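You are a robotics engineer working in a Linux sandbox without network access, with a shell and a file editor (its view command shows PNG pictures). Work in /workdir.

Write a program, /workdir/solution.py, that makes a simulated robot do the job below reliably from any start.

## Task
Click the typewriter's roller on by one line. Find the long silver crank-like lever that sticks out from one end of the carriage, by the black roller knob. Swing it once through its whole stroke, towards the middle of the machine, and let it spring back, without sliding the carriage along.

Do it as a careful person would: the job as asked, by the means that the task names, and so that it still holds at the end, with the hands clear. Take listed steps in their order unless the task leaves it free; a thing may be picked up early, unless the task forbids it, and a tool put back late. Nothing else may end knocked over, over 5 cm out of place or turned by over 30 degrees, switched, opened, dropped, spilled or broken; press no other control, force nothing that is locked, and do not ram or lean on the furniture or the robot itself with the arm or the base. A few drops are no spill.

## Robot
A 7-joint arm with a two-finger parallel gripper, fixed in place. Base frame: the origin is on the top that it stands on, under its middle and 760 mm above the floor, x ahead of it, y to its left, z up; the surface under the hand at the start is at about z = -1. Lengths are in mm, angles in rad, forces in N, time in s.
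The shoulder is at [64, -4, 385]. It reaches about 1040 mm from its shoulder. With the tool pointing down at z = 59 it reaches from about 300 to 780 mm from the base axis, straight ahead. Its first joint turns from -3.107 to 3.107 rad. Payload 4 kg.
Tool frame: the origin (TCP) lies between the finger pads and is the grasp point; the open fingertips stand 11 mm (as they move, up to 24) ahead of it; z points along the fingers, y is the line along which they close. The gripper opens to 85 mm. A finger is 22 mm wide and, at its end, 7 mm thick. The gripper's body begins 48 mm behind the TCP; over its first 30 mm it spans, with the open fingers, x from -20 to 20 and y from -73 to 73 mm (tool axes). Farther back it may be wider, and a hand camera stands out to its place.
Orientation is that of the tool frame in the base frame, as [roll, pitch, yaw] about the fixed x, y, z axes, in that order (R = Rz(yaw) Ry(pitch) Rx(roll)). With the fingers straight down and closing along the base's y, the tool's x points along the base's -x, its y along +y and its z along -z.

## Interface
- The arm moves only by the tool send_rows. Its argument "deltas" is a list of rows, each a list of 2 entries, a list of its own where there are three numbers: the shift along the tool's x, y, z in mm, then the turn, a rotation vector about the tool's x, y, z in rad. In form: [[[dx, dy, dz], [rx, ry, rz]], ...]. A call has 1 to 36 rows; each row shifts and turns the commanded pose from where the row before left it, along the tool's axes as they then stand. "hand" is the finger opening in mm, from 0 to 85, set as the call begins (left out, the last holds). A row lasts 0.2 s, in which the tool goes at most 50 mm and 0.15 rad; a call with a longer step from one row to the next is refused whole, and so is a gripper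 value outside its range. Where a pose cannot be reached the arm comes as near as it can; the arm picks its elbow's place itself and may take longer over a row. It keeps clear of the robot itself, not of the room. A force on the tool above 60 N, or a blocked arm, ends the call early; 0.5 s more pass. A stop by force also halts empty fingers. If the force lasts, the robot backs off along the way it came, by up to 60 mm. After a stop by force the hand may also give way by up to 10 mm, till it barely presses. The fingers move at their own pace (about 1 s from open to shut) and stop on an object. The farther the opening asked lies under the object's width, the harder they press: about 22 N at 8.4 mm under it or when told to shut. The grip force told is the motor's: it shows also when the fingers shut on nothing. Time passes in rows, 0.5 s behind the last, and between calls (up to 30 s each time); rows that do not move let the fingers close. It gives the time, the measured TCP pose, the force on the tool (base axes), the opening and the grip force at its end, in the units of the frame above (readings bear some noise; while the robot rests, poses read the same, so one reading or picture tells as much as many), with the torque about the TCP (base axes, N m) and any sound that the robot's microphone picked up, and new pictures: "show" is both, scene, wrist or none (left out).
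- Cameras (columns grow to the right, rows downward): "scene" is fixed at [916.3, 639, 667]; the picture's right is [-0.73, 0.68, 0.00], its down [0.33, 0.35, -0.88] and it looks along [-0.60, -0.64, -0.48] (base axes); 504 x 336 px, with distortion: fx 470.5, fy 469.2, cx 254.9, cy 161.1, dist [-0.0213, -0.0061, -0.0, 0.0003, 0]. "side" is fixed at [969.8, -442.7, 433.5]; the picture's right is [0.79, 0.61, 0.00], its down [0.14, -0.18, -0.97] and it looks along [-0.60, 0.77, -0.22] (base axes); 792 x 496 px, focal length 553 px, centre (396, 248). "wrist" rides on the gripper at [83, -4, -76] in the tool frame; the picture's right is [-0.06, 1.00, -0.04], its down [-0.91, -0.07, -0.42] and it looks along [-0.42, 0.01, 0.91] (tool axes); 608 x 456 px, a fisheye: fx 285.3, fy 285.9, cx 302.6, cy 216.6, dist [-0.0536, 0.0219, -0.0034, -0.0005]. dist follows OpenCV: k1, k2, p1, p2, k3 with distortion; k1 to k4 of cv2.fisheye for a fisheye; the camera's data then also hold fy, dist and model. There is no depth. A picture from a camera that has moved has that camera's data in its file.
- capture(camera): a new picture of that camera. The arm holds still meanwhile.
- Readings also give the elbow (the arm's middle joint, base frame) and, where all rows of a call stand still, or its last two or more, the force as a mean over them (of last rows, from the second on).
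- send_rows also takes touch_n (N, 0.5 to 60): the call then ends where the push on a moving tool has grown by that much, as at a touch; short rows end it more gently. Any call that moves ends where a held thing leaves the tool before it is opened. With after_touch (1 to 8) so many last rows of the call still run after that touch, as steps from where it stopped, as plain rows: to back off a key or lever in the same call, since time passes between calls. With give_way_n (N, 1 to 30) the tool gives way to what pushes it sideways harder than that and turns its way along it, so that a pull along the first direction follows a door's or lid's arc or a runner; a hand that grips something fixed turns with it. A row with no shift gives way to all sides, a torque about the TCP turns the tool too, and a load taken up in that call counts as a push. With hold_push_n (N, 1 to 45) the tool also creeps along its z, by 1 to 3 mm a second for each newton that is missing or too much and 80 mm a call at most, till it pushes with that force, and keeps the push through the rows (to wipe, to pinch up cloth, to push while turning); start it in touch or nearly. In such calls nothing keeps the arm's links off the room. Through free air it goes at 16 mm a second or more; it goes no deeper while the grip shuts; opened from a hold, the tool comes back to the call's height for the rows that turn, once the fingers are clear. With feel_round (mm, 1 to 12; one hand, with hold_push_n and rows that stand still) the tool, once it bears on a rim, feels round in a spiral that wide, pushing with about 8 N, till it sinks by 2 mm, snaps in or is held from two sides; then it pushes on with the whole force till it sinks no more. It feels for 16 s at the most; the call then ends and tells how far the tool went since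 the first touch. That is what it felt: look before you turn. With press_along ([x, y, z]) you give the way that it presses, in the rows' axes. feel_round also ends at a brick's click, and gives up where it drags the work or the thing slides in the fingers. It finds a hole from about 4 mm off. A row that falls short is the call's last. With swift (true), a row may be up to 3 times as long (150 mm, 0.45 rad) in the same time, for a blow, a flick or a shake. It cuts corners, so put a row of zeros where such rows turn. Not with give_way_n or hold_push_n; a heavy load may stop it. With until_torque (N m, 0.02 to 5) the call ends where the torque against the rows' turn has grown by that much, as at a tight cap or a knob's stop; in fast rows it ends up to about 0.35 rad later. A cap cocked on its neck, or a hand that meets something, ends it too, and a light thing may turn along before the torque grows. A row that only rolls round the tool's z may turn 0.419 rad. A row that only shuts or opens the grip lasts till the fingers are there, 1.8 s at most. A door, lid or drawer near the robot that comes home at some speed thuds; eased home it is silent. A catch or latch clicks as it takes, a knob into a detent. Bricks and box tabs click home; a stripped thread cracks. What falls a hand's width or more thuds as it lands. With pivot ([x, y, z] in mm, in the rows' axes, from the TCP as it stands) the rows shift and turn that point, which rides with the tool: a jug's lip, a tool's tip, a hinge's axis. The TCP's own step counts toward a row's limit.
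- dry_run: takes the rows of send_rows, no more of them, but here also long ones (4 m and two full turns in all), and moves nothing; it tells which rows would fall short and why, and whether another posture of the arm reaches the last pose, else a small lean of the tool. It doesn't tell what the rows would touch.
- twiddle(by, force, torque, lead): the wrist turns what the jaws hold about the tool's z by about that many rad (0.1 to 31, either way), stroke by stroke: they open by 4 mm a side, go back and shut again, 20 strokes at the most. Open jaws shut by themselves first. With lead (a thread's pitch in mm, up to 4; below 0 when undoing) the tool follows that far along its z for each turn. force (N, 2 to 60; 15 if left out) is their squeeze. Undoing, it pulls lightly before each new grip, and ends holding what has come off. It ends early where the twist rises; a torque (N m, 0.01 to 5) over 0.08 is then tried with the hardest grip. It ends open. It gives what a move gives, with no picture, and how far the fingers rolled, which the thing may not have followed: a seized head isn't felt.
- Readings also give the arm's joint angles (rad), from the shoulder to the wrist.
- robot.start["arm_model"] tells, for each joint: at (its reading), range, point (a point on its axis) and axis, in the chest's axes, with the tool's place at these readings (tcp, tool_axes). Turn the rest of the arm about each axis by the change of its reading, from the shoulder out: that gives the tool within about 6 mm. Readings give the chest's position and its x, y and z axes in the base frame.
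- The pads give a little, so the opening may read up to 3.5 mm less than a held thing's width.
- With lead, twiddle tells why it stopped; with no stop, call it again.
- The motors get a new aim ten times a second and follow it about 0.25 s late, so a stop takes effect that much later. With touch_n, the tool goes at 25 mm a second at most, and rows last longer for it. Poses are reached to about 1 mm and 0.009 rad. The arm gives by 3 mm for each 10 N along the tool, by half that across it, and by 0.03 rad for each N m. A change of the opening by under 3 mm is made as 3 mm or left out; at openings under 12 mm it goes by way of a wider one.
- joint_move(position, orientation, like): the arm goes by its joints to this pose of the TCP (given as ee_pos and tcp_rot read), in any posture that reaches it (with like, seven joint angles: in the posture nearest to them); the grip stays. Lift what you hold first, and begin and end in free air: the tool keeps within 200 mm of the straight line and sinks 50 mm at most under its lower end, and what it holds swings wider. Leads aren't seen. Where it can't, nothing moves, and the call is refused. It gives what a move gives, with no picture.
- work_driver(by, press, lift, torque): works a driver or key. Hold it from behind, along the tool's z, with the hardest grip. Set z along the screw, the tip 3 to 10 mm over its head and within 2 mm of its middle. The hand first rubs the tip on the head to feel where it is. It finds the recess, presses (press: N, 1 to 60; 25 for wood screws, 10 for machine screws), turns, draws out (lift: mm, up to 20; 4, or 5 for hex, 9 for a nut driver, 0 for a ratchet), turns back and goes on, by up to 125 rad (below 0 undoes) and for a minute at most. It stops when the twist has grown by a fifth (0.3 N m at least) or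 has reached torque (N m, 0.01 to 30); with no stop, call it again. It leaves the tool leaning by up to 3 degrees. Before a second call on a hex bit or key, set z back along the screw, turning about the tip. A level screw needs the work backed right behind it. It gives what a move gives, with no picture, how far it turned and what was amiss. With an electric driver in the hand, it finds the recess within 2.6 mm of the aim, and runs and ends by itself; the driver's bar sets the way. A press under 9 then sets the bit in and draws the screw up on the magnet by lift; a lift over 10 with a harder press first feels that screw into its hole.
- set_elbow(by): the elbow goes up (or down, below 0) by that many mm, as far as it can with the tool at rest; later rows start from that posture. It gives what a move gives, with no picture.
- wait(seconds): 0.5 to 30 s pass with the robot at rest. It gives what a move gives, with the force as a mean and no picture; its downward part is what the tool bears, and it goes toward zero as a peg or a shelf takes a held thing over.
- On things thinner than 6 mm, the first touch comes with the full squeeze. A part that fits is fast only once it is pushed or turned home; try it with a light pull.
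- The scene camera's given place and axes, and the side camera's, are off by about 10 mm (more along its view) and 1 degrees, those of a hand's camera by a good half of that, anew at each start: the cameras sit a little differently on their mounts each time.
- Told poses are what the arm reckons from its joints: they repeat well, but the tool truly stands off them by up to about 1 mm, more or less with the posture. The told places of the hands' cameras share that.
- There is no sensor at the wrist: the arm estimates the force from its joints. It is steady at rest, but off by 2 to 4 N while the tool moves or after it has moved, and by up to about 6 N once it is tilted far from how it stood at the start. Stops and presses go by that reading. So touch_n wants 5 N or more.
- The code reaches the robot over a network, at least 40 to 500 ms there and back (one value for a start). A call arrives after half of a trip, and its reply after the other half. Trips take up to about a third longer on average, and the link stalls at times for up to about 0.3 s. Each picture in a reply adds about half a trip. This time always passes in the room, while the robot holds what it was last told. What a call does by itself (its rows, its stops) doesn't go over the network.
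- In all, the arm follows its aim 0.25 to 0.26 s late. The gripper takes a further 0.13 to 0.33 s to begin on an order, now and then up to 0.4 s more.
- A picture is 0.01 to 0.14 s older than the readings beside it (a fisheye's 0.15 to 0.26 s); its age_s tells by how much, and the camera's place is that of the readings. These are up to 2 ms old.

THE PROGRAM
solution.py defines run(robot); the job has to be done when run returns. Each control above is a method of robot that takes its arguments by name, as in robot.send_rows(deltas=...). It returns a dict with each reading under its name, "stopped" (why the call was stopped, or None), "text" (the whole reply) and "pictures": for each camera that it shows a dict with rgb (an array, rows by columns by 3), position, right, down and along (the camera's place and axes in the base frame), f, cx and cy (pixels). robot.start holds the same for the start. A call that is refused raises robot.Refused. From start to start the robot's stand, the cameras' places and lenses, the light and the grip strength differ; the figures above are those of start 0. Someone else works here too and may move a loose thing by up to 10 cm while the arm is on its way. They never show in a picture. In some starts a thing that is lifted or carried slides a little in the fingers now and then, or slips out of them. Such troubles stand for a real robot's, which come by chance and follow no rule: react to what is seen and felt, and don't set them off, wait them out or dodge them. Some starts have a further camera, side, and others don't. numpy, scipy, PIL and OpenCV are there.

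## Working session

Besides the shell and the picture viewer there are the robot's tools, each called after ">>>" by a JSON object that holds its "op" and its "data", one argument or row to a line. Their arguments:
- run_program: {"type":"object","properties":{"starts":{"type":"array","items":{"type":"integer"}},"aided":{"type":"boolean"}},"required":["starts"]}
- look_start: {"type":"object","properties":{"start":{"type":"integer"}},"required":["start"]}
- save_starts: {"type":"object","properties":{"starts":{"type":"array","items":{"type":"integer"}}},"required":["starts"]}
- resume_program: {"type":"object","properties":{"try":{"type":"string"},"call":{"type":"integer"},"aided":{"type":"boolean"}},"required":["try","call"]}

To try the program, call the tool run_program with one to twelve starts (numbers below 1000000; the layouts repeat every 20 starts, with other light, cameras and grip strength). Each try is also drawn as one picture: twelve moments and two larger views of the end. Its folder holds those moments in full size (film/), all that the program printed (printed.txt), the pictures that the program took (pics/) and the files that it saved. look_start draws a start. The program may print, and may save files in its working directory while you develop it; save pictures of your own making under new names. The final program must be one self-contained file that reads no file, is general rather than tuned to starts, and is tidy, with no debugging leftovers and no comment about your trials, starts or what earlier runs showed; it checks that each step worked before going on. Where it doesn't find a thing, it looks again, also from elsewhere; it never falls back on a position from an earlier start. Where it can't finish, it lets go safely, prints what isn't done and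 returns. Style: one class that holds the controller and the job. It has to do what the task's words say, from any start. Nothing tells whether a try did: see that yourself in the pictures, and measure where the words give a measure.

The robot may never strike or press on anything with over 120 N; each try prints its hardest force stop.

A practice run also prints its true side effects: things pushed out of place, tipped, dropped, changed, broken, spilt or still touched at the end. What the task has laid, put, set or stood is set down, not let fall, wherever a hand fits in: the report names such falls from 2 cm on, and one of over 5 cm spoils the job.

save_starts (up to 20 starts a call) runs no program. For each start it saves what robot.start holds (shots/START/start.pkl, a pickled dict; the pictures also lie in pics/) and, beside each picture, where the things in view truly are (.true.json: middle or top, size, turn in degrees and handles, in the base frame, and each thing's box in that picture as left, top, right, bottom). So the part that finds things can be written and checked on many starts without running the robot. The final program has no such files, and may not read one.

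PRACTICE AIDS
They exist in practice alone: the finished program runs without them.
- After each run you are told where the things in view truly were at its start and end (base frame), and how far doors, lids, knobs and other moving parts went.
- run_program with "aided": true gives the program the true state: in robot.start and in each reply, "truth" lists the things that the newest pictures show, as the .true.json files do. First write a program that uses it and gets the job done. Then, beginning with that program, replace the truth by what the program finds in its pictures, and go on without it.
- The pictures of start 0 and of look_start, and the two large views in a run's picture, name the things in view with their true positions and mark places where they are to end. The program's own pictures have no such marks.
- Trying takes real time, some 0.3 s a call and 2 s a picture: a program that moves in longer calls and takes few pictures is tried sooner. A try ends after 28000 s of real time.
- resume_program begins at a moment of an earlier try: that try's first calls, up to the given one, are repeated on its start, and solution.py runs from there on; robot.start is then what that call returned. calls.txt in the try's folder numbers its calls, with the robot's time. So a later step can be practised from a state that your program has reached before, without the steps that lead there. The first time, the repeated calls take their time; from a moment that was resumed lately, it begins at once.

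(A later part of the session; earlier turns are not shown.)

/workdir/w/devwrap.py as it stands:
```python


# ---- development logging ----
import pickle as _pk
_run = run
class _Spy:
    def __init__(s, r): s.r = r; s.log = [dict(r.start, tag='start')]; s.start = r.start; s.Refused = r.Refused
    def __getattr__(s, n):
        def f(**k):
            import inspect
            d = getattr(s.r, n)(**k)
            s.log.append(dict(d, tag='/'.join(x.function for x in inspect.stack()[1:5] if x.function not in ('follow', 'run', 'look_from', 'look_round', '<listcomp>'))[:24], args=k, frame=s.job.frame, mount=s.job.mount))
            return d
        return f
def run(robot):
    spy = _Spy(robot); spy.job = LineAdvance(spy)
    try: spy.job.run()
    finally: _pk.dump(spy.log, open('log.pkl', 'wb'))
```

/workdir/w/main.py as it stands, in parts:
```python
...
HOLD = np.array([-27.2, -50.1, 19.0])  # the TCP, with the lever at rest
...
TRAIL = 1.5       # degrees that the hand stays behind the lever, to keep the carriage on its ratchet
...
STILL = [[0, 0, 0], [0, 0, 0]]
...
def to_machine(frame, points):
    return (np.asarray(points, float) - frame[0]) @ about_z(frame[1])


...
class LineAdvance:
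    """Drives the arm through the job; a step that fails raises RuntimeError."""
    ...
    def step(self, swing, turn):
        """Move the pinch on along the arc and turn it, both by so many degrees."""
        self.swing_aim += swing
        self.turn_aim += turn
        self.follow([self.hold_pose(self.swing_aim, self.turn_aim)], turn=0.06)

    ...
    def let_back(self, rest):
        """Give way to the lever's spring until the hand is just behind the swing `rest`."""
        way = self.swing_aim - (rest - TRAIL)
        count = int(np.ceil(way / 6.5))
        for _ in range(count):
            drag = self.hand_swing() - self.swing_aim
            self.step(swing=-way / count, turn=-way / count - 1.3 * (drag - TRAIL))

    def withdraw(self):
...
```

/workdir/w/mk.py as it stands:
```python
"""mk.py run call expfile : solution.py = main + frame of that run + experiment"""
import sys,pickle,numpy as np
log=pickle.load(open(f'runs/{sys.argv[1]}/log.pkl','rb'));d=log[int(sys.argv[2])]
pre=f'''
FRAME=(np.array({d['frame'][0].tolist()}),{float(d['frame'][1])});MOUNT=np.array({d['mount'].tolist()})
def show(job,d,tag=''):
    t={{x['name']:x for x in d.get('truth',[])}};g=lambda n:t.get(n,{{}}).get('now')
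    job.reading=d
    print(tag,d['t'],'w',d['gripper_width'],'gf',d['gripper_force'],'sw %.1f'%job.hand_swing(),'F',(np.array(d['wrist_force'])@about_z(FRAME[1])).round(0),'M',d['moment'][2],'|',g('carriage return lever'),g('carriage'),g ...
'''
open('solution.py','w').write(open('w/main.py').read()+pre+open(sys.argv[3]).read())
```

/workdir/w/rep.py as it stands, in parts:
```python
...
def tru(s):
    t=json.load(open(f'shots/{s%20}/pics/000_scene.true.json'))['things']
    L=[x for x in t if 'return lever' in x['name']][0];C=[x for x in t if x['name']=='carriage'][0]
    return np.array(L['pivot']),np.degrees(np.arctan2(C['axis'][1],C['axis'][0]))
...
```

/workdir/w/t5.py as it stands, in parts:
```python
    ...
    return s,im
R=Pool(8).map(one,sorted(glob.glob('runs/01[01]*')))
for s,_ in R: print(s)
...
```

View /workdir/runs/017_start10/film.png

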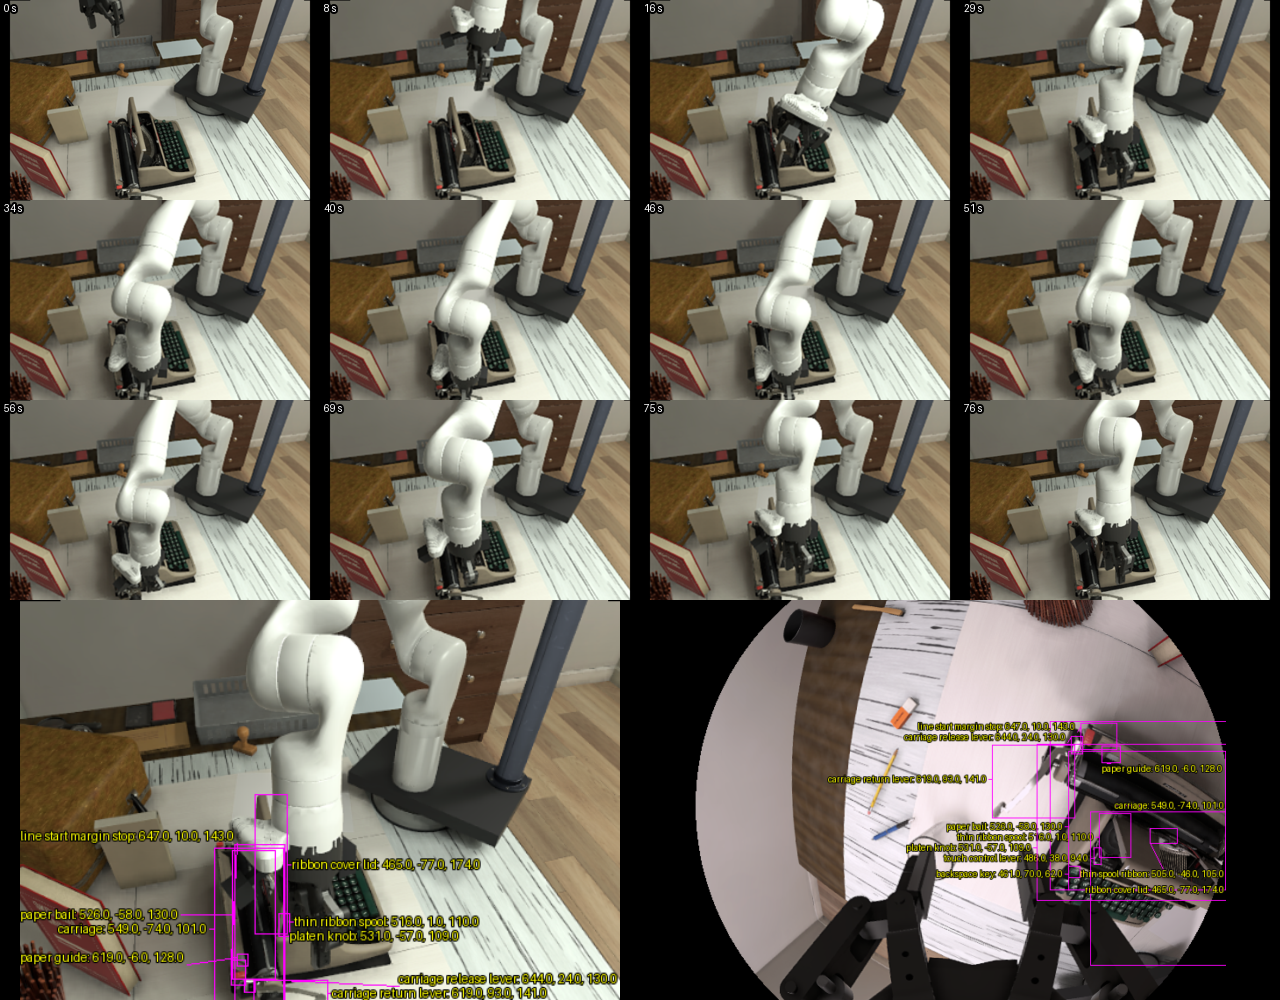

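```bash
cd /workdir && sed -n 30,40p runs/017_start10/calls.txt | cut -c1-150; sed -i "s/'sw %.1f tu %.1f'%job.hand_angles()/'sw %.1f'%job.hand_swing()/" w/mk.py && cat > w/x4.py <<'EOF'
def run(robot):
    job=LineAdvance(robot);job.frame=FRAME
    show(job,robot.start,'start')
    show(job,robot.send_rows(deltas=[STILL]*3),'still')
    show(job,robot.send_rows(deltas=[STILL],hand=48),'open')
    show(job,robot.send_rows(deltas=[STILL]*3),'still')
    show(job,robot.send_rows(deltas=[[[0,0,-15],[0,0,0]]]*6),'up')
EOF
python3 w/mk.py 017_start10 35 w/x4.py
```

```text
30 57.7 s send_rows
31 59.0 s send_rows
32 60.4 s send_rows
33 61.6 s send_rows
34 63.0 s send_rows
35 64.4 s send_rows
36 66.5 s send_rows
37 69.2 s send_rows
38 71.5 s send_rows
39 73.4 s send_rows
40 75.5 s send_rows
```

>>> {"op": "resume_program", "data": {
  "try": "017_start10",
  "call": 35,
  "aided": true
}}

```text
start 10: the program ran to its end; ended at 72 s after 4 calls; force stops 0; side effects: none; picture: runs/018_start10/film.png
truly, at the start (base frame, mm): carriage return lever middle [619.0, 91.0, 141.0], turned to -0.0 degrees (shut 0.0, open 30.0); carriage middle [548.0, -75.0, 101.0], slid to -59.0 (shut -102.0, open 101.0); ribbon cover lid middle [464.0, -77.0, 174.0], turned to 88.2 degrees (shut 0.0, open 89.0); line end margin stop middle [476.0, -185.0, 142.0], slid to 0.0 (shut 0.0, open 51.0); paper release lever middle [463.0, -179.0, 130.0], turned to 0.0 degrees (shut 0.0, open 26.0); full ribbon spool middle [393.0, -137.0, 110.0], turned to 0.0 degrees (shut 0.0, open 360.0); full spool ribbon middle [439.0, -121.0, 105.0], turned to -0.0 degrees (shut 0.0, open 10.0); paper bail middle [525.0, -60.0, 130.0], turned to -0.0 degrees (shut 0.0, open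 70.0); ribbon carrier middle [473.0, -86.0, 101.0], slid to -0.0 (shut 0.0, open 12.0); platen knob middle [530.0, -58.0, 109.0], turned to 0.0 degrees (shut 0.0, open 360.0); thin spool ribbon middle [504.0, -47.0, 105.0], turned to -0.0 degrees (shut 0.0, open 10.0); type basket middle [452.0, -67.0, 79.0], slid to 0.0 (shut 0.0, open 6.0); paperback middle [545.0, -341.0, 88.0], turned -131.0 degrees; thin ribbon spool middle [516.0, 0.0, 110.0], turned to -0.0 degrees (shut 0.0, open 360.0); tab key middle [320.0, -89.0, 62.0], slid to -0.0 (shut 0.0, open 13.0); hyphen key middle [335.0, -72.0, 62.0], slid to -0.0 (shut 0.0, open 13.0)
truly, at the end (base frame, mm): carriage return lever middle [619.0, 93.0, 141.0], turned to -0.0 degrees (shut 0.0, open 30.0); carriage middle [549.0, -74.0, 101.0], slid to -59.0 (shut -102.0, open 101.0); line start margin stop middle [647.0, 10.0, 143.0], slid to 0.0 (shut 0.0, open 51.0); carriage release lever middle [644.0, 24.0, 130.0], turned to -0.0 degrees (shut 0.0, open 16.0); paper guide middle [619.0, -6.0, 128.0], slid to 12.0 (shut 0.0, open 30.0); thin ribbon spool middle [516.0, 1.0, 110.0], turned to -0.0 degrees (shut 0.0, open 360.0); touch control lever middle [486.0, 38.0, 94.0], slid to 9.0 (shut 0.0, open 40.0); paper bail middle [526.0, -58.0, 130.0], turned to -0.0 degrees (shut 0.0, open 70.0); platen knob middle [531.0, -56.0, 109.0], turned to 17.3 degrees (shut 0.0, open 360.0); thin spool ribbon middle [505.0, -46.0, 105.0], turned to -0.0 degrees (shut 0.0, open 10.0); letter a type bar middle [491.0, -11.0, 85.0], turned to 0.2 degrees (shut 0.0, open 131.0); two type bar middle [488.0, -12.0, 83.0], turned to 0.2 degrees (shut 0.0, open 130.0); letter z type bar middle [485.0, -12.0, 81.0], turned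 to 0.2 degrees (shut 0.0, open 129.0); ribbon cover lid middle [465.0, -77.0, 174.0], turned to 88.5 degrees (shut 0.0, open 89.0); letter w type bar middle [482.0, -13.0, 79.0], turned to 0.2 degrees (shut 0.0, open 129.0); letter s type bar middle [479.0, -14.0, 78.0], turned to 0.1 degrees (shut 0.0, open 128.0)
truly, parts that move: carriage return lever turns from 0 (shut) to 30 (open) degrees: -0 at the start, -0 to 30 on the way, -0 at the end; carriage slides from -102 (shut) to 101 (open) mm: -59 at the start, -59 to -59 on the way, -59 at the end; ribbon cover lid turns from 0 (shut) to 89 (open) degrees: 88.2 at the start, 88.2 to 88.5 on the way, 88.5 at the end; line end margin stop slides from 0 (shut) to 51 (open) mm: 0 at the start, 0 to 0 on the way, 0 at the end; paper release lever turns from 0 (shut) to 26 (open) degrees: 0 at the start, 0 to 0 on the way, 0 at the end; full ribbon spool turns from 0 (shut) to 360 (open) degrees: 0 at the start, 0 to 0 on the way, 0 at the end; full spool ribbon turns from 0 (shut) to 10 (open) degrees: -0 at the start, -0 to -0 on the way, -0 at the end; paper bail turns from 0 (shut) to 70 (open) degrees: -0 at the start, -0 to -0 on the way, -0 at the end
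start 64.4 w 15.1 gf 23.8 sw 1.9 F [ 7. -2.  3.] M -0.64 | 1.9 -59.0 15.0  
still 65.8 w 14.8 gf 23.8 sw 1.9 F [ 7. -1.  3.] M -0.63 | 1.9 -59.0 15.0  
open 67.9 w 48.4 gf 0.1 sw 1.7 F [ 1. -1. -0.] M 0.03 | -0.0 -59.0 17.3  
still 69.4 w 48.4 gf 0.1 sw 1.7 F [ 1. -1. -0.] M 0.02 | -0.0 -59.0 17.3  
up 71.4 w 48.4 gf 0.0 sw -1.6 F [ 1. -1. -1.] M -0.06 | -0.0 -59.0 17.3
```

```bash
cd /workdir && python3 - <<'EOF'
s=open('w/main.py').read()
a='''        """Give way to the lever's spring until the hand is just behind the swing `rest`."""
'''
b='''        """Give way to the lever's spring until the hand is just behind the swing `rest`.

        The pads end flat on the arm: jaws that open askew nudge the lever, and with it the roller.
        """
'''
assert a in s; s=s.replace(a,b)
a='''1.3 * (drag - TRAIL))
'''
assert a in s; s=s.replace(a,a+"        self.step(swing=0.0, turn=-self.turn_aim)\n")
open('w/main.py','w').write(s)
EOF
cat w/main.py w/devwrap.py > solution.py
cat > w/sum.py <<'EOF'
"""one line per aided run"""
import sys; sys.path.insert(0,'w')
from rep import *
for r in sys.argv[1:]:
    log=pickle.load(open(r+'/log.pkl','rb'));F=tru(int(re.search(r'start(\d+)',r)[1]))
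    T=[{x['name']:x for x in d.get('truth',[])} for d in log]
    g=lambda n:[t[n]['now'] for t in T if n in t]
    p=[d for d in log if d['tag'].startswith('pinch')]
    st=[d for d in log if d['tag'].startswith('step')]
    lb=[(d,t) for d,t in zip(log,T) if 'let_bac' in d['tag']]
    fr=p[-1]['frame']
    print(r[5:],'frame',to_machine(F,fr[0]).round(1),round(float((fr[1]-F[1]+180)%360-180),1),'gf',p[-1]['gripper_force'],'wmax',max(d['gripper_width'] for d in st),
      'Mmax %.1f'%max(-d['moment'][2] for d in st),'Fmax %.0f'%max(np.linalg.norm(np.array(d['wrist_force'])-p[-2]['wrist_force']) for d in st),
      'end',[(d['gripper_width'],t.get('carriage return lever',{}).get('now')) for d,t in lb[-2:]],
      *( ['lever',max(g('carriage return lever')),'car',min(g('carriage')),max(g('carriage')),'platen',g('platen knob')[-1],'creep',to_machine(F,[t for t in T if 'carriage return lever' in t][-1]['carriage return lever']['pivot']).round()] if g('carriage') else []),
      {d['stopped'] for d in log if d.get('stopped')} or '')
EOF
```

```text
(no output)
```

>>> {"op": "run_program", "data": {
  "starts": [10,0,12,17,18,19],
  "aided": true
}}

```text
start 10: the program ran to its end; ended at 79 s after 41 calls; force stops 0; side effects: none; picture: runs/019_start10/film.png
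truly, at the start (base frame, mm): carriage return lever middle [619.0, 91.0, 141.0], turned to -0.0 degrees (shut 0.0, open 30.0); carriage middle [548.0, -75.0, 101.0], slid to -59.0 (shut -102.0, open 101.0); ribbon cover lid middle [464.0, -77.0, 174.0], turned to 88.2 degrees (shut 0.0, open 89.0); line end margin stop middle [476.0, -185.0, 142.0], slid to 0.0 (shut 0.0, open 51.0); paper release lever middle [463.0, -179.0, 130.0], turned to 0.0 degrees (shut 0.0, open 26.0); full ribbon spool middle [393.0, -137.0, 110.0], turned to 0.0 degrees (shut 0.0, open 360.0); full spool ribbon middle [439.0, -121.0, 105.0], turned to -0.0 degrees (shut 0.0, open 10.0); paper bail middle [525.0, -60.0, 130.0], turned to -0.0 degrees (shut 0.0, open 70.0); ribbon carrier middle [473.0, -86.0, 101.0], slid to -0.0 (shut 0.0, open 12.0); platen knob middle [530.0, -58.0, 109.0], turned to 0.0 degrees (shut 0.0, open 360.0); thin spool ribbon middle [504.0, -47.0, 105.0], turned to -0.0 degrees (shut 0.0, open 10.0); type basket middle [452.0, -67.0, 79.0], slid to 0.0 (shut 0.0, open 6.0); paperback middle [545.0, -341.0, 88.0], turned -131.0 degrees; thin ribbon spool middle [516.0, 0.0, 110.0], turned to -0.0 degrees (shut 0.0, open 360.0); tab key middle [320.0, -89.0, 62.0], slid to -0.0 (shut 0.0, open 13.0); hyphen key middle [335.0, -72.0, 62.0], slid to -0.0 (shut 0.0, open 13.0)
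truly, at the end (base frame, mm): carriage return lever middle [619.0, 93.0, 141.0], turned to -0.0 degrees (shut 0.0, open 30.0); carriage middle [549.0, -73.0, 101.0], slid to -59.0 (shut -102.0, open 101.0); line start margin stop middle [647.0, 11.0, 143.0], slid to 0.0 (shut 0.0, open 51.0); carriage release lever middle [644.0, 25.0, 130.0], turned to -0.0 degrees (shut 0.0, open 16.0); paper guide middle [619.0, -6.0, 128.0], slid to 12.0 (shut 0.0, open 30.0); thin ribbon spool middle [516.0, 2.0, 110.0], turned to -0.0 degrees (shut 0.0, open 360.0); touch control lever middle [486.0, 38.0, 94.0], slid to 9.0 (shut 0.0, open 40.0); paper bail middle [526.0, -58.0, 130.0], turned to -0.0 degrees (shut 0.0, open 70.0); platen knob middle [531.0, -56.0, 109.0], turned to 15.0 degrees (shut 0.0, open 360.0); ribbon cover lid middle [465.0, -76.0, 174.0], turned to 88.5 degrees (shut 0.0, open 89.0); thin spool ribbon middle [505.0, -46.0, 105.0], turned to -0.0 degrees (shut 0.0, open 10.0); letter a type bar middle [491.0, -11.0, 85.0], turned to 0.2 degrees (shut 0.0, open 131.0); two type bar middle [488.0, -12.0, 83.0], turned to 0.2 degrees (shut 0.0, open 130.0); letter z type bar middle [485.0, -12.0, 81.0], turned to 0.2 degrees (shut 0.0, open 129.0); letter w type bar middle [482.0, -13.0, 79.0], turned to 0.2 degrees (shut 0.0, open 129.0); backspace key middle [461.0, 71.0, 62.0], slid to -0.0 (shut 0.0, open 13.0)
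truly, parts that move: carriage return lever turns from 0 (shut) to 30 (open) degrees: -0 at the start, -0 to 30 on the way, -0 at the end; carriage slides from -102 (shut) to 101 (open) mm: -59 at the start, -59 to -59 on the way, -59 at the end; ribbon cover lid turns from 0 (shut) to 89 (open) degrees: 88.2 at the start, 88.2 to 88.5 on the way, 88.5 at the end; line end margin stop slides from 0 (shut) to 51 (open) mm: 0 at the start, 0 to 0 on the way, 0 at the end; paper release lever turns from 0 (shut) to 26 (open) degrees: 0 at the start, 0 to 0 on the way, 0 at the end; full ribbon spool turns from 0 (shut) to 360 (open) degrees: 0 at the start, 0 to 0 on the way, 0 at the end; full spool ribbon turns from 0 (shut) to 10 (open) degrees: -0 at the start, -0 to -0 on the way, -0 at the end; paper bail turns from 0 (shut) to 70 (open) degrees: -0 at the start, -0 to -0 on the way, -0 at the end
Done: the lever met its stop and is back at rest; the carriage moved 0.8 mm.

start 0: the program ran to its end; ended at 75 s after 43 calls; force stops 0; side effects: none; picture: runs/019_start0/film.png
truly, at the start (base frame, mm): carriage return lever middle [667.0, 69.0, 142.0], turned to -0.0 degrees (shut 0.0, open 30.0); carriage middle [592.0, -95.0, 103.0], slid to -59.0 (shut -102.0, open 101.0)
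truly, at the end (base frame, mm): carriage return lever middle [666.0, 75.0, 142.0], turned to -0.0 degrees (shut 0.0, open 30.0); carriage middle [594.0, -91.0, 102.0], slid to -59.0 (shut -102.0, open 101.0); line start margin stop middle [693.0, -8.0, 144.0], slid to 0.0 (shut 0.0, open 51.0); carriage release lever middle [690.0, 6.0, 131.0], turned to -0.0 degrees (shut 0.0, open 16.0); paper guide middle [665.0, -24.0, 129.0], slid to 12.0 (shut 0.0, open 30.0); thin ribbon spool middle [562.0, -16.0, 112.0], turned to -0.0 degrees (shut 0.0, open 360.0); touch control lever middle [532.0, 21.0, 95.0], slid to 9.0 (shut 0.0, open 40.0); paper bail middle [571.0, -75.0, 131.0], turned to -0.0 degrees (shut 0.0, open 70.0); platen knob middle [576.0, -74.0, 110.0], turned to 15.0 degrees (shut 0.0, open 360.0); ribbon cover lid middle [510.0, -93.0, 175.0], turned to 88.5 degrees (shut 0.0, open 89.0); thin spool ribbon middle [550.0, -63.0, 106.0], turned to -0.0 degrees (shut 0.0, open 10.0); backspace key middle [508.0, 54.0, 63.0], slid to -0.0 (shut 0.0, open 13.0); two key middle [493.0, 38.0, 63.0], slid to -0.0 (shut 0.0, open 13.0); letter q key middle [487.0, 56.0, 54.0], slid to -0.0 (shut 0.0, open 13.0); three key middle [480.0, 24.0, 63.0], slid to -0.0 (shut 0.0, open 13.0); shift lock key middle [487.0, 75.0, 47.0], slid to -0.0 (shut 0.0, open 13.0)
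truly, parts that move: carriage return lever turns from 0 (shut) to 30 (open) degrees: -0 at the start, -0 to 30 on the way, -0 at the end; carriage slides from -102 (shut) to 101 (open) mm: -59 at the start, -59 to -59 on the way, -59 at the end; ribbon cover lid turns from 0 (shut) to 89 (open) degrees: 88.2 at the start, 88.2 to 88.5 on the way, 88.5 at the end; paper bail turns from 0 (shut) to 70 (open) degrees: -0 at the start, -0 to -0 on the way, -0 at the end; thin ribbon spool turns from 0 (shut) to 360 (open) degrees: -0 at the start, -0 to -0 on the way, -0 at the end; thin spool ribbon turns from 0 (shut) to 10 (open) degrees: -0 at the start, -0 to -0 on the way, -0 at the end; platen knob turns from 0 (shut) to 360 (open) degrees: 0 at the start, 0 to 15 on the way, 15 at the end; ribbon carrier slides from 0 (shut) to 12 (open) mm: -0 at the start, -0 to -0 on the way, -0 at the end
Done: the lever met its stop and is back at rest; the carriage moved 0.4 mm.

start 12: the program ran to its end; ended at 67 s after 38 calls; force stops 0; side effects: none; picture: runs/019_start12/film.png
truly, at the start (base frame, mm): carriage return lever middle [494.0, 453.0, 137.0], turned to -0.0 degrees (shut 0.0, open 30.0); carriage middle [535.0, 277.0, 97.0], slid to -59.0 (shut -102.0, open 101.0); ribbon cover lid middle [468.0, 225.0, 170.0], turned to 88.2 degrees (shut 0.0, open 89.0); paper bail middle [507.0, 276.0, 126.0], turned to -0.0 degrees (shut 0.0, open 70.0); thin ribbon spool middle [464.0, 319.0, 106.0], turned to -0.0 degrees (shut 0.0, open 360.0); line start margin stop middle [565.0, 403.0, 138.0], slid to 0.0 (shut 0.0, open 51.0); paper guide middle [552.0, 373.0, 123.0], slid to 12.0 (shut 0.0, open 30.0); carriage release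 lever middle [554.0, 412.0, 126.0], turned to -0.0 degrees (shut 0.0, open 16.0); thin spool ribbon middle [483.0, 274.0, 101.0], turned to -0.0 degrees (shut 0.0, open 10.0); platen knob middle [510.0, 280.0, 104.0], turned to 0.0 degrees (shut 0.0, open 360.0); letter q type bar middle [453.0, 295.0, 83.0], turned to 0.1 degrees (shut 0.0, open 131.0); letter a type bar middle [451.0, 293.0, 81.0], turned to 0.1 degrees (shut 0.0, open 131.0); two type bar middle [449.0, 291.0, 79.0], turned to 0.1 degrees (shut 0.0, open 130.0); letter z type bar middle [447.0, 289.0, 77.0], turned to 0.1 degrees (shut 0.0, open 129.0); ribbon carrier middle [480.0, 224.0, 97.0], slid to -0.0 (shut 0.0, open 12.0); letter w type bar middle [445.0, 287.0, 75.0], turned to 0.1 degrees (shut 0.0, open 129.0)
truly, at the end (base frame, mm): carriage return lever middle [493.0, 454.0, 137.0], turned to -0.0 degrees (shut 0.0, open 30.0); carriage middle [535.0, 278.0, 97.0], slid to -59.0 (shut -102.0, open 101.0); line start margin stop middle [565.0, 404.0, 138.0], slid to 0.0 (shut 0.0, open 51.0); carriage release lever middle [554.0, 413.0, 126.0], turned to -0.0 degrees (shut 0.0, open 16.0); paper guide middle [552.0, 374.0, 123.0], slid to 12.0 (shut 0.0, open 30.0); thin ribbon spool middle [464.0, 320.0, 106.0], turned to -0.0 degrees (shut 0.0, open 360.0); touch control lever middle [418.0, 331.0, 90.0], slid to 9.0 (shut 0.0, open 40.0); paper bail middle [507.0, 277.0, 126.0], turned to -0.0 degrees (shut 0.0, open 70.0); platen knob middle [510.0, 281.0, 104.0], turned to 15.0 degrees (shut 0.0, open 360.0); letter q type bar middle [453.0, 296.0, 83.0], turned to 0.2 degrees (shut 0.0, open 131.0); ribbon cover lid middle [468.0, 226.0, 170.0], turned to 88.4 degrees (shut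 0.0, open 89.0); thin spool ribbon middle [483.0, 275.0, 101.0], turned to -0.0 degrees (shut 0.0, open 10.0); letter a type bar middle [451.0, 294.0, 81.0], turned to 0.2 degrees (shut 0.0, open 131.0); two type bar middle [449.0, 292.0, 79.0], turned to 0.2 degrees (shut 0.0, open 130.0); letter z type bar middle [447.0, 290.0, 77.0], turned to 0.2 degrees (shut 0.0, open 129.0); backspace key middle [379.0, 343.0, 58.0], slid to -0.0 (shut 0.0, open 13.0)
truly, parts that move: carriage return lever turns from 0 (shut) to 30 (open) degrees: -0 at the start, -0 to 30 on the way, -0 at the end; carriage slides from -102 (shut) to 101 (open) mm: -59 at the start, -59 to -59 on the way, -59 at the end; ribbon cover lid turns from 0 (shut) to 89 (open) degrees: 88.2 at the start, 88.2 to 88.4 on the way, 88.4 at the end; paper bail turns from 0 (shut) to 70 (open) degrees: -0 at the start, -0 to -0 on the way, -0 at the end; thin ribbon spool turns from 0 (shut) to 360 (open) degrees: -0 at the start, -0 to -0 on the way, -0 at the end; line start margin stop slides from 0 (shut) to 51 (open) mm: 0 at the start, 0 to 0 on the way, 0 at the end; paper guide slides from 0 (shut) to 30 (open) mm: 12 at the start, 12 to 12 on the way, 12 at the end; carriage release lever turns from 0 (shut) to 16 (open) degrees: -0 at the start, -0 to -0 on the way, -0 at the end
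Done: the lever met its stop and is back at rest; the carriage moved 0.6 mm.

start 17: the program ran to its end; ended at 70 s after 38 calls; force stops 0; side effects: none; picture: runs/019_start17/film.png
truly, at the start (base frame, mm): carriage return lever middle [496.0, 452.0, 135.0], turned to -0.0 degrees (shut 0.0, open 30.0); carriage middle [545.0, 279.0, 95.0], slid to -59.0 (shut -102.0, open 101.0); paperback middle [299.0, 547.0, 81.0], turned 136.0 degrees; backspace key middle [386.0, 337.0, 55.0], slid to -0.0 (shut 0.0, open 13.0); ribbon cover lid middle [480.0, 224.0, 168.0], turned to 88.2 degrees (shut 0.0, open 89.0); letter q key middle [369.0, 325.0, 46.0], slid to -0.0 (shut 0.0, open 13.0); shift lock key middle [357.0, 340.0, 39.0], slid to -0.0 (shut 0.0, open 13.0); wide shift key middle [337.0, 336.0, 32.0], slid to -0.0 (shut 0.0, open 13.0); two key middle [385.0, 315.0, 55.0], slid to -0.0 (shut 0.0, open 13.0); letter a key middle [354.0, 320.0, 38.0], slid to -0.0 (shut 0.0, open 13.0); letter w key middle [368.0, 307.0, 46.0], slid to -0.0 (shut 0.0, open 13.0); three key middle [384.0, 297.0, 55.0], slid to -0.0 (shut 0.0, open 13.0); thin ribbon spool middle [473.0, 317.0, 104.0], turned to -0.0 degrees (shut 0.0, open 360.0); letter z key middle [340.0, 313.0, 32.0], slid to -0.0 (shut 0.0, open 13.0); letter s key middle [353.0, 302.0, 38.0], slid to -0.0 (shut 0.0, open 13.0); letter e key middle [367.0, 288.0, 46.0], slid to -0.0 (shut 0.0, open 13.0)
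truly, at the end (base frame, mm): carriage return lever middle [495.0, 454.0, 135.0], turned to -0.0 degrees (shut 0.0, open 30.0); carriage middle [545.0, 281.0, 95.0], slid to -59.0 (shut -102.0, open 101.0); line start margin stop middle [569.0, 407.0, 136.0], slid to 0.0 (shut 0.0, open 51.0); carriage release lever middle [557.0, 416.0, 123.0], turned to -0.0 degrees (shut 0.0, open 16.0); paper guide middle [558.0, 377.0, 121.0], slid to 12.0 (shut 0.0, open 30.0); thin ribbon spool middle [473.0, 319.0, 104.0], turned to 0.0 degrees (shut 0.0, open 360.0); touch control lever middle [426.0, 328.0, 87.0], slid to 9.0 (shut 0.0, open 40.0); paper bail middle [517.0, 278.0, 123.0], turned to -0.0 degrees (shut 0.0, open 70.0); platen knob middle [520.0, 282.0, 102.0], turned to 15.0 degrees (shut 0.0, open 360.0); ribbon cover lid middle [481.0, 226.0, 168.0], turned to 88.4 degrees (shut 0.0, open 89.0); thin spool ribbon middle [493.0, 275.0, 98.0], turned to -0.0 degrees (shut 0.0, open 10.0); backspace key middle [386.0, 338.0, 55.0], slid to -0.0 (shut 0.0, open 13.0); paperback middle [299.0, 547.0, 81.0], turned 136.0 degrees; two key middle [385.0, 316.0, 55.0], slid to -0.0 (shut 0.0, open 13.0); letter q key middle [369.0, 326.0, 46.0], slid to -0.0 (shut 0.0, open 13.0); three key middle [384.0, 298.0, 55.0], slid to -0.0 (shut 0.0, open 13.0)
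truly, parts that move: carriage return lever turns from 0 (shut) to 30 (open) degrees: -0 at the start, -0 to 30 on the way, -0 at the end; carriage slides from -102 (shut) to 101 (open) mm: -59 at the start, -59 to -59 on the way, -59 at the end; backspace key slides from 0 (shut) to 13 (open) mm: -0 at the start, -0 to -0 on the way, -0 at the end; ribbon cover lid turns from 0 (shut) to 89 (open) degrees: 88.2 at the start, 88.2 to 88.4 on the way, 88.4 at the end; letter q key slides from 0 (shut) to 13 (open) mm: -0 at the start, -0 to -0 on the way, -0 at the end; shift lock key slides from 0 (shut) to 13 (open) mm: -0 at the start, -0 to -0 on the way, -0 at the end; wide shift key slides from 0 (shut) to 13 (open) mm: -0 at the start, -0 to -0 on the way, -0 at the end; two key slides from 0 (shut) to 13 (open) mm: -0 at the start, -0 to -0 on the way, -0 at the end
Done: the lever met its stop and is back at rest; the carriage moved 0.0 mm.

start 18: the program ran to its end; ended at 63 s after 38 calls; force stops 0; side effects: none; picture: runs/019_start18/film.png
truly, at the start (base frame, mm): carriage return lever middle [-8.0, -588.0, 138.0], turned to -0.0 degrees (shut 0.0, open 30.0); carriage middle [-174.0, -518.0, 99.0], slid to -59.0 (shut -102.0, open 101.0); ribbon cover lid middle [-177.0, -433.0, 171.0], turned to 88.2 degrees (shut 0.0, open 89.0); paper bail middle [-159.0, -494.0, 127.0], turned to -0.0 degrees (shut 0.0, open 70.0); thin ribbon spool middle [-99.0, -485.0, 108.0], turned to -0.0 degrees (shut 0.0, open 360.0); touch control lever middle [-63.0, -455.0, 91.0], slid to 9.0 (shut 0.0, open 40.0); thin spool ribbon middle [-146.0, -473.0, 102.0], turned to -0.0 degrees (shut 0.0, open 10.0); letter q type bar middle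 [-111.0, -462.0, 84.0], turned to 0.1 degrees (shut 0.0, open 131.0); platen knob middle [-157.0, -499.0, 106.0], turned to 0.0 degrees (shut 0.0, open 360.0); letter a type bar middle [-112.0, -459.0, 82.0], turned to 0.1 degrees (shut 0.0, open 131.0); two type bar middle [-112.0, -457.0, 80.0], turned to 0.1 degrees (shut 0.0, open 130.0); ribbon carrier middle [-185.0, -443.0, 98.0], slid to -0.0 (shut 0.0, open 12.0); letter z type bar middle [-113.0, -454.0, 78.0], turned to 0.1 degrees (shut 0.0, open 129.0); letter w type bar middle [-113.0, -451.0, 76.0], turned to 0.1 degrees (shut 0.0, open 129.0); letter s type bar middle [-114.0, -448.0, 75.0], turned to 0.1 degrees (shut 0.0, open 128.0); paper guide middle [-107.0, -588.0, 125.0], slid to 12.0 (shut 0.0, open 30.0)
truly, at the end (base frame, mm): carriage return lever middle [-5.0, -589.0, 138.0], turned to -0.0 degrees (shut 0.0, open 30.0); carriage middle [-172.0, -520.0, 98.0], slid to -59.0 (shut -102.0, open 101.0); line start margin stop middle [-87.0, -618.0, 140.0], slid to 0.0 (shut 0.0, open 51.0); carriage release lever middle [-73.0, -614.0, 127.0], turned to -0.0 degrees (shut 0.0, open 16.0); paper guide middle [-104.0, -590.0, 125.0], slid to 12.0 (shut 0.0, open 30.0); thin ribbon spool middle [-97.0, -487.0, 108.0], turned to -0.0 degrees (shut 0.0, open 360.0); touch control lever middle [-61.0, -456.0, 91.0], slid to 9.0 (shut 0.0, open 40.0); paper bail middle [-156.0, -497.0, 127.0], turned to -0.0 degrees (shut 0.0, open 70.0); platen knob middle [-155.0, -502.0, 106.0], turned to 15.0 degrees (shut 0.0, open 360.0); ribbon cover lid middle [-175.0, -436.0, 171.0], turned to 88.4 degrees (shut 0.0, open 89.0); thin spool ribbon middle [-144.0, -476.0, 102.0], turned to -0.0 degrees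 (shut 0.0, open 10.0); letter q type bar middle [-109.0, -464.0, 84.0], turned to 0.2 degrees (shut 0.0, open 131.0); letter a type bar middle [-110.0, -461.0, 82.0], turned to 0.2 degrees (shut 0.0, open 131.0); two type bar middle [-110.0, -458.0, 80.0], turned to 0.2 degrees (shut 0.0, open 130.0); letter z type bar middle [-111.0, -456.0, 78.0], turned to 0.2 degrees (shut 0.0, open 129.0); letter w type bar middle [-112.0, -453.0, 76.0], turned to 0.2 degrees (shut 0.0, open 129.0)
truly, parts that move: carriage return lever turns from 0 (shut) to 30 (open) degrees: -0 at the start, -0 to 30 on the way, -0 at the end; carriage slides from -102 (shut) to 101 (open) mm: -59 at the start, -59 to -59 on the way, -59 at the end; ribbon cover lid turns from 0 (shut) to 89 (open) degrees: 88.2 at the start, 88.2 to 88.4 on the way, 88.4 at the end; paper bail turns from 0 (shut) to 70 (open) degrees: -0 at the start, -0 to -0 on the way, -0 at the end; thin ribbon spool turns from 0 (shut) to 360 (open) degrees: -0 at the start, -0 to -0 on the way, -0 at the end; touch control lever slides from 0 (shut) to 40 (open) mm: 9 at the start, 9 to 9 on the way, 9 at the end; thin spool ribbon turns from 0 (shut) to 10 (open) degrees: -0 at the start, -0 to -0 on the way, -0 at the end; letter q type bar turns from 0 (shut) to 131 (open) degrees: 0.1 at the start, 0.1 to 0.2 on the way, 0.2 at the end
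Done: the lever met its stop and is back at rest; the carriage moved 0.2 mm.

start 19: the program ran to its end; ended at 77 s after 37 calls; force stops 0; side effects: none; picture: runs/019_start19/film.png
truly, at the start (base frame, mm): carriage return lever middle [-29.0, -584.0, 142.0], turned to -0.0 degrees (shut 0.0, open 30.0); carriage middle [-193.0, -509.0, 102.0], slid to -59.0 (shut -102.0, open 101.0); desk calendar middle [164.0, -487.0, 64.0], turned 122.0 degrees; pen middle [248.0, -587.0, 3.0], turned -161.0 degrees
truly, at the end (base frame, mm): carriage return lever middle [-26.0, -586.0, 142.0], turned to -0.0 degrees (shut 0.0, open 30.0); carriage middle [-191.0, -512.0, 102.0], slid to -59.0 (shut -102.0, open 101.0); line start margin stop middle [-109.0, -612.0, 143.0], slid to 0.0 (shut 0.0, open 51.0); carriage release lever middle [-95.0, -609.0, 130.0], turned to -0.0 degrees (shut 0.0, open 16.0); paper guide middle [-125.0, -584.0, 128.0], slid to 12.0 (shut 0.0, open 30.0); thin ribbon spool middle [-115.0, -481.0, 111.0], turned to -0.0 degrees (shut 0.0, open 360.0); touch control lever middle [-78.0, -451.0, 94.0], slid to 9.0 (shut 0.0, open 40.0); paper bail middle [-175.0, -489.0, 131.0], turned to -0.0 degrees (shut 0.0, open 70.0); platen knob middle [-173.0, -494.0, 109.0], turned to 15.0 degrees (shut 0.0, open 360.0); ribbon cover lid middle [-192.0, -428.0, 175.0], turned to 88.5 degrees (shut 0.0, open 89.0); thin spool ribbon middle [-162.0, -468.0, 106.0], turned to -0.0 degrees (shut 0.0, open 10.0); two type bar middle [-128.0, -452.0, 84.0], turned to 0.2 degrees (shut 0.0, open 130.0); letter z type bar middle [-128.0, -449.0, 82.0], turned to 0.2 degrees (shut 0.0, open 129.0); letter w type bar middle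 [-129.0, -446.0, 80.0], turned to 0.2 degrees (shut 0.0, open 129.0); backspace key middle [-45.0, -427.0, 63.0], slid to -0.0 (shut 0.0, open 13.0); letter s type bar middle [-130.0, -443.0, 78.0], turned to 0.1 degrees (shut 0.0, open 128.0)
truly, parts that move: carriage return lever turns from 0 (shut) to 30 (open) degrees: -0 at the start, -0 to 30 on the way, -0 at the end; carriage slides from -102 (shut) to 101 (open) mm: -59 at the start, -59 to -59 on the way, -59 at the end; ribbon cover lid turns from 0 (shut) to 89 (open) degrees: 88.2 at the start, 88.2 to 88.5 on the way, 88.5 at the end; paper bail turns from 0 (shut) to 70 (open) degrees: -0 at the start, -0 to -0 on the way, -0 at the end; thin ribbon spool turns from 0 (shut) to 360 (open) degrees: -0 at the start, -0 to -0 on the way, -0 at the end; thin spool ribbon turns from 0 (shut) to 10 (open) degrees: -0 at the start, -0 to -0 on the way, -0 at the end; platen knob turns from 0 (shut) to 360 (open) degrees: 0 at the start, 0 to 15 on the way, 15 at the end; ribbon carrier slides from 0 (shut) to 12 (open) mm: -0 at the start, -0 to -0 on the way, -0 at the end
Done: the lever met its stop and is back at rest; the carriage moved 0.0 mm.
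```

```bash
cd /workdir && python3 w/sum.py runs/019_*; python3 w/rep.py runs/019_start10 runs/019_start0 runs/019_start19 runs/019_start18| grep -E 'runs|let_bac|withdraw' | cut -c1-200
```

```text
019_start0 frame [ 0.3  0.9 -0.3] 0.4 gf 21.7 wmax 25.2 Mmax 2.0 Fmax 7 end [(24.8, -0.0), (6.8, -0.0)] lever 30.0 car -59.0 -59.0 platen 15.0 creep [-4. -4.  0.] 
019_start10 frame [ 0.5  0.7 -0.6] 0.7 gf 24.0 wmax 19.2 Mmax 1.1 Fmax 11 end [(16.3, 2.2), (6.8, -0.0)] lever 30.0 car -59.0 -59.0 platen 15.0 creep [-2. -2.  0.] 
019_start12 frame [ 0.1 -0.4 -0.7] 0.4 gf 32.7 wmax 11.2 Mmax 1.0 Fmax 11 end [(6.8, 0.9), (6.8, -0.0)] lever 30.0 car -59.0 -59.0 platen 15.0 creep [-1. -1.  0.] 
019_start17 frame [ 0.3  1.  -0.6] 0.3 gf 58.6 wmax 10.8 Mmax 1.6 Fmax 11 end [(6.8, 0.7), (6.8, -0.0)] lever 30.0 car -59.0 -59.0 platen 15.0 creep [-2. -0.  0.] 
019_start18 frame [ 0.6 -0.1  0.3] 0.2 gf 63.0 wmax 10.6 Mmax 1.6 Fmax 8 end [(6.9, 1.2), (6.9, -0.0)] lever 30.0 car -59.0 -59.0 platen 15.0 creep [-4. -2.  0.] 
019_start19 frame [ 0.1  0.2 -0.4] 0.2 gf 65.4 wmax 9.4 Mmax 2.0 Fmax 10 end [(6.8, 0.8), (6.8, -0.0)] lever 30.0 car -59.0 -59.0 platen 15.0 creep [-4. -1.  0.] 
runs/019_start10
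31 step/let_bac 59.4 [ -2.6 -56.2  17.6] sw 25.9 tu 54.6 F [5. 0. 1.] [-0.1 -0.  -1. ] 19.2 23.8 | 25.8 [-1. -1.  0.] -59.0 15.0   
32 step/let_bac 60.8 [ -9.1 -55.6  17.9] sw 19.2 tu 47.4 F [ 7. -1.  1.] [ 0.2  0.2 -0.8] 18.8 23.9 | 19.1 [-1. -1.  0.] -59.0 15.0   
33 step/let_bac 62.0 [-14.5 -54.3  17.6] sw 13.5 tu 40.8 F [ 8. -1.  0.] [ 0.2  0.1 -0.8] 18.4 23.6 | 13.3 [-1. -1.  0.] -59.0 15.0   
34 step/let_bac 63.5 [-20.2 -52.5  17.8] sw 7.5 tu 33.3 F [ 9. -3.  4.] [ 0.2  0.  -0.7] 17.6 23.7 | 7.4 [-1. -1.  0.] -59.0 15.0   
35 step/let_bac 64.9 [-24.6 -50.5  17.6] sw 2.5 tu 26.3 F [ 7. -4.  2.] [ 0.2 -0.3 -0.8] 16.3 24.6 | 2.2 [-1. -1.  0.] -59.0 15.0   
36 step/let_bac 67.3 [-26.  -48.1  17.6] sw 0.1 tu 1.0 F [ 6.  1. -0.] [-0.1  0.2  0. ] 6.8 24.3 | -0.0 [-1. -1.  0.] -59.0 15.0   
37 withdraw/wor 69.6 [-26.2 -47.9  17.5] sw -0.2 tu 1.1 F [ 1. -1.  1.] [-0.   0.2 -0. ] 48.0 0.1 | -0.0 [-2. -2.  0.] -59.0 15.0   
38 withdraw/wor 72.2 [-28.4 -48.1 143.5] sw -2.1 tu 0.6 F [ 1. -1. -1.] [ 0.2  0.  -0.2] 48.0 0.0 | -0.0 [-2. -2.  0.] -59.0 15.0   
runs/019_start0
33 step/let_bac 57.7 [ -4.2 -55.2  18. ] sw 24.1 tu 64.9 F [6. 2. 0.] [-0.1  0.4 -1.4] 25.2 22.1 | 26.2 [-3. -3.  0.] -59.0 15.0   
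34 step/let_bac 58.9 [-10.8 -54.9  17.9] sw 17.4 tu 57.7 F [ 6.  1. -0.] [ 0.   0.3 -1.2] 25.2 22.3 | 19.0 [-3. -3.  0.] -59.0 15.0   
35 step/let_bac 60.1 [-17.  -53.8  17.8] sw 10.9 tu 50.9 F [ 3.  0. -0.] [ 0.2  0.1 -1. ] 24.8 21.9 | 12.2 [-4. -3.  0.] -59.0 15.0   
36 step/let_bac 61.1 [-22.8 -51.8  18. ] sw 4.7 tu 44.4 F [ 6. -2. -1.] [ 0.1  0.2 -0.9] 24.8 21.7 | 5.8 [-4. -3.  0.] -59.0 15.0   
37 step/let_bac 62.1 [-27.9 -49.7  17.8] sw -0.9 tu 38.2 F [ 6. -3.  0.] [ 0.2  0.1 -0.8] 24.8 21.9 | -0.0 [-4. -3.  0.] -59.0 15.0   
38 step/let_bac 65.1 [-27.3 -47.4  18.1] sw -1.4 tu 1.1 F [6. 0. 2.] [0.1 0.1 0. ] 6.8 21.7 | -0.0 [-4. -4.  0.] -59.0 15.0   
39 withdraw/wor 67.6 [-27.4 -47.3  18.2] sw -1.6 tu 1.4 F [ 2. -1.  1.] [-0.   0.3 -0.2] 47.5 0.0 | -0.0 [-4. -4.  0.] -59.0 15.0   
40 withdraw/wor 70.0 [-29.4 -47.6 143.5] sw -3.2 tu 0.4 F [4. 1. 0.] [-0.2  0.6 -0.2] 47.5 0.0 | -0.0 [-4. -4.  0.] -59.0 15.0   
runs/019_start19
27 step/let_bac 57.5 [ -1.1 -56.3  18.3] sw 27.4 tu 32.9 F [ 8. -2.  3.] [-0.4 -0.4 -1.4] 7.6 65.8 | 30.0 [-3. -1.  0.] -59.0 15.0   
28 step/let_bac 59.2 [-10.8 -56.1  18.2] sw 17.6 tu 21.8 F [ 3. -2.  3.] [-0.4 -0.4 -0.9] 6.8 65.7 | 20.1 [-4. -1.  0.] -59.0 15.0   
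29 step/let_bac 60.7 [-17.9 -54.7  18.4] sw 10.4 tu 14.3 F [ 2. -1.  4.] [-0.4 -0.2 -0.9] 6.8 65.2 | 13.0 [-4. -1.  0.] -59.0 15.0   
30 step/let_bac 62.0 [-22.9 -52.9  18.4] sw 5.1 tu 8.7 F [ 1. -0.  1.] [-0.7 -0.2 -0.7] 6.8 65.4 | 7.4 [-4. -1.  0.] -59.0 15.0   
31 step/let_bac 63.4 [-29.1 -50.3  18.4] sw -1.6 tu 2.0 F [ 2. -3.  1.] [ 0.1 -0.3 -0.5] 6.8 65.9 | 0.8 [-4. -1.  0.] -59.0 15.0   
32 step/let_bac 64.5 [-29.6 -49.7  18.3] sw -2.3 tu 0.8 F [ 3. -2.  0.] [ 0.3  0.2 -0.2] 6.8 65.4 | -0.0 [-4. -1.  0.] -59.0 15.0   
33 withdraw/wor 67.2 [-30.  -49.9  18.2] sw -2.5 tu 0.7 F [-1.  0. -1.] [ 0.1  0.1 -0.2] 47.9 0.1 | -0.0 [-4. -1.  0.] -59.0 15.0   
34 withdraw/wor 69.9 [-29.8 -48.4 144.1] sw -3.1 tu 0.2 F [-2. -1. -2.] [ 0.4 -0.3 -0.3] 47.9 0.1 | -0.0 [-4. -1.  0.] -59.0 15.0   
runs/019_start18
28 step/let_bac 46.9 [ -0.2 -56.9  18.6] sw 28.3 tu 35.8 F [ 8. -2.  0.] [ 0.1 -0.1 -1.5] 8.2 62.9 | 30.0 [-2. -2.  0.] -59.0 15.0   
29 step/let_bac 48.4 [ -7.9 -56.6  18.6] sw 20.6 tu 24.3 F [ 7. -4.  1.] [ 0.2  0.1 -0.8] 6.9 62.7 | 22.4 [-4. -2.  0.] -59.0 15.0   
30 step/let_bac 49.6 [-16.8 -55.4  18.6] sw 11.6 tu 14.7 F [ 3. -3.  0.] [ 0.1  0.2 -0.6] 6.9 61.9 | 13.3 [-4. -2.  0.] -59.0 15.0   
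31 step/let_bac 50.6 [-22.6 -53.5  18.7] sw 5.6 tu 8.6 F [ 3. -3.  1.] [ 0.   0.2 -0.5] 6.9 62.6 | 7.4 [-4. -2.  0.] -59.0 15.0   
32 step/let_bac 51.6 [-28.1 -51.4  18.6] sw -0.2 tu 2.4 F [ 2. -3.  1.] [ 0.3 -0.  -0.5] 6.9 62.5 | 1.2 [-4. -2.  0.] -59.0 15.0   
33 step/let_bac 52.5 [-29.2 -50.6  18.8] sw -1.5 tu 0.8 F [ 2. -4.  1.] [ 0.6  0.2 -0. ] 6.9 62.8 | -0.0 [-4. -2.  0.] -59.0 15.0   
34 withdraw/wor 54.8 [-29.3 -48.8  18.7] sw -2.5 tu -0.0 F [-1. -0.  1.] [ 0.2 -0.   0.1] 48.5 0.0 | -0.0 [-4. -2.  0.] -59.0 15.0   
35 withdraw/wor 57.3 [-28.8 -48.2 144.4] sw -2.4 tu -0.0 F [-1. -1.  0.] [ 0.3  0.1 -0.1] 48.5 0.1 | -0.0 [-4. -2.  0.] -59.0 15.0   
```

```bash
cd /workdir && sed -i "s#glob.glob('runs/01\[01\]\*')#sys.argv[1:]#" w/t5.py && python3 w/t5.py runs/017_* runs/019_* | cut -c1-300
```

```text
017_start0 high ([-6.4, 3.4, -16.2], -0.1) like 0.65 survey ([0.3, 3.0, -1.8], 0.3) caps ([0.2, 3.5, -2.5], 0.4) like 0.46 lever ([0.5, 3.5, -2.5], 0.4) ratio 5.3 unmoved [1.3, 1.7] slide [1.0, 0.5, -0.0]0.3
017_start1 high ([-3.6, 5.8, -3.4], 0.7) like 0.67 survey ([-1.1, 0.4, 0.2], 0.8) caps ([-1.0, 1.3, -1.7], 0.6) like 0.40 lever ([-0.8, 1.3, -1.7], 0.6) ratio 7.8 unmoved [0.2, 0.7] slide [-0.0, -0.3, -0.6]-0.4
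017_start10 high ([-3.3, -4.8, -19.4], -0.0) like 0.66 survey ([-0.5, -0.1, 0.0], -0.8) caps ([-0.3, 0.0, -0.9], 0.8) like 0.47 lever ([-0.3, 0.0, -0.9], 0.8) ratio 7.4 unmoved [0.0, 0.5] slide [0.1, -0.1, -0.2]-0.2
017_start12 high ([-1.0, -4.2, 0.0], 0.4) like 0.66 survey ([-0.1, -0.7, -0.5], 0.5) caps ([-0.1, -0.7, -0.6], 0.5) like 0.50 lever ([0.2, -0.7, -0.6], 0.5) ratio 6.4 unmoved [0.1, 0.2] slide [-0.4, -0.6, -1.0]-0.5
019_start0 high ([-5.4, 3.0, -14.0], 0.1) like 0.66 survey ([0.1, 0.4, -0.1], 0.5) caps ([0.3, 0.9, -0.3], 0.4) like 0.46 lever ([0.3, 0.9, -0.3], 0.4) ratio 5.3 unmoved [0.1, 0.2] slide [0.9, 0.4, -0.2]0.3
019_start10 high ([-2.3, -5.3, -15.5], 0.0) like 0.66 survey ([0.1, -1.2, 1.3], 0.3) caps ([0.0, 0.7, -0.6], 0.7) like 0.48 lever ([0.5, 0.7, -0.6], 0.7) ratio 7.3 unmoved [0.3, 0.5] slide [1.2, 0.8, 0.5]0.6
019_start12 high ([-0.4, -4.0, 2.0], 0.3) like 0.66 survey ([0.1, -1.2, 0.5], 0.4) caps ([0.1, -0.4, -0.7], 0.4) like 0.50 lever ([0.1, -0.4, -0.7], 0.4) ratio 6.4 unmoved [0.1, 0.2] slide [-0.5, -0.6, -0.7]-0.4
019_start17 high ([-4.3, 7.1, 7.4], -0.1) like 0.66 survey ([-0.1, 0.7, -0.1], 0.3) caps ([0.1, 1.0, -0.6], 0.3) like 0.48 lever ([0.3, 1.0, -0.6], 0.3) ratio 8.2 unmoved [0.3, 0.6] slide [0.2, -0.0, -0.3]0.1
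019_start18 high ([-5.1, 2.7, 8.3], 0.4) like 0.63 survey ([-0.3, -0.7, 1.6], 0.4) caps ([-0.4, -0.1, 0.3], 0.2) like 0.48 lever ([0.6, -0.1, 0.3], 0.2) ratio 7.8 unmoved [0.9, 0.4] slide [0.3, 0.2, -0.3]0.2
019_start19 high ([-0.2, 4.4, 1.4], -0.3) like 0.68 survey ([0.2, -0.5, 0.2], 0.2) caps ([0.1, 0.2, -0.4], 0.2) like 0.52 lever ([0.1, 0.2, -0.4], 0.2) ratio 8.6 unmoved [0.7, 0.3] slide [0.1, -0.0, -0.3]-0.1[ WARN:0@24.268] global loadsave.cpp:1063 imwrite_ Unsupported depth image for selected encoder is fallbacked to CV_8U.
```

```bash
cd /workdir && ls shots | wc -l && python3 - <<'EOF'
import sys,glob,json,pickle; sys.path.insert(0,'w')
from rep import *
print([ (j['range']) for j in pickle.load(open('shots/0/start.pkl','rb'))['arm_model']['joints']] if isinstance(pickle.load(open('shots/0/start.pkl','rb'))['arm_model'],dict) else pickle.load(open('shots/0/start.pkl','rb'))['arm_model'])
rows=[]
for d in sorted(glob.glob('shots/*'),key=lambda s:int(s.split('/')[1])):
    th={}
    for f in glob.glob(d+'/pics/*.true.json'):
        for x in json.load(open(f))['things']: th[x['name']]=x
    if 'carriage return lever' not in th or 'carriage' not in th: print(d,'no lever');continue
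    F=(np.array(th['carriage return lever']['pivot']),np.degrees(np.arctan2(th['carriage']['axis'][1],th['carriage']['axis'][0])))
    for n,x in th.items():
        if 'now' in x or 'size' not in x: continue
        m=x.get('middle') or x.get('top')
        q=to_machine(F,m)
        rows.append((round(float(np.hypot(*(q-HOLD)[:2]))),d,n,q.round().tolist(),x['size']))
for r in sorted(rows)[:12]: print(r)
print('tall')
for r in [r for r in sorted(rows) if r[3][2]+r[4][2]/2>-30][:15]: print(r)
EOF
```

```text
60Traceback (most recent call last):
  File "<stdin>", line 3, in <module>
KeyError: 'joints'
```

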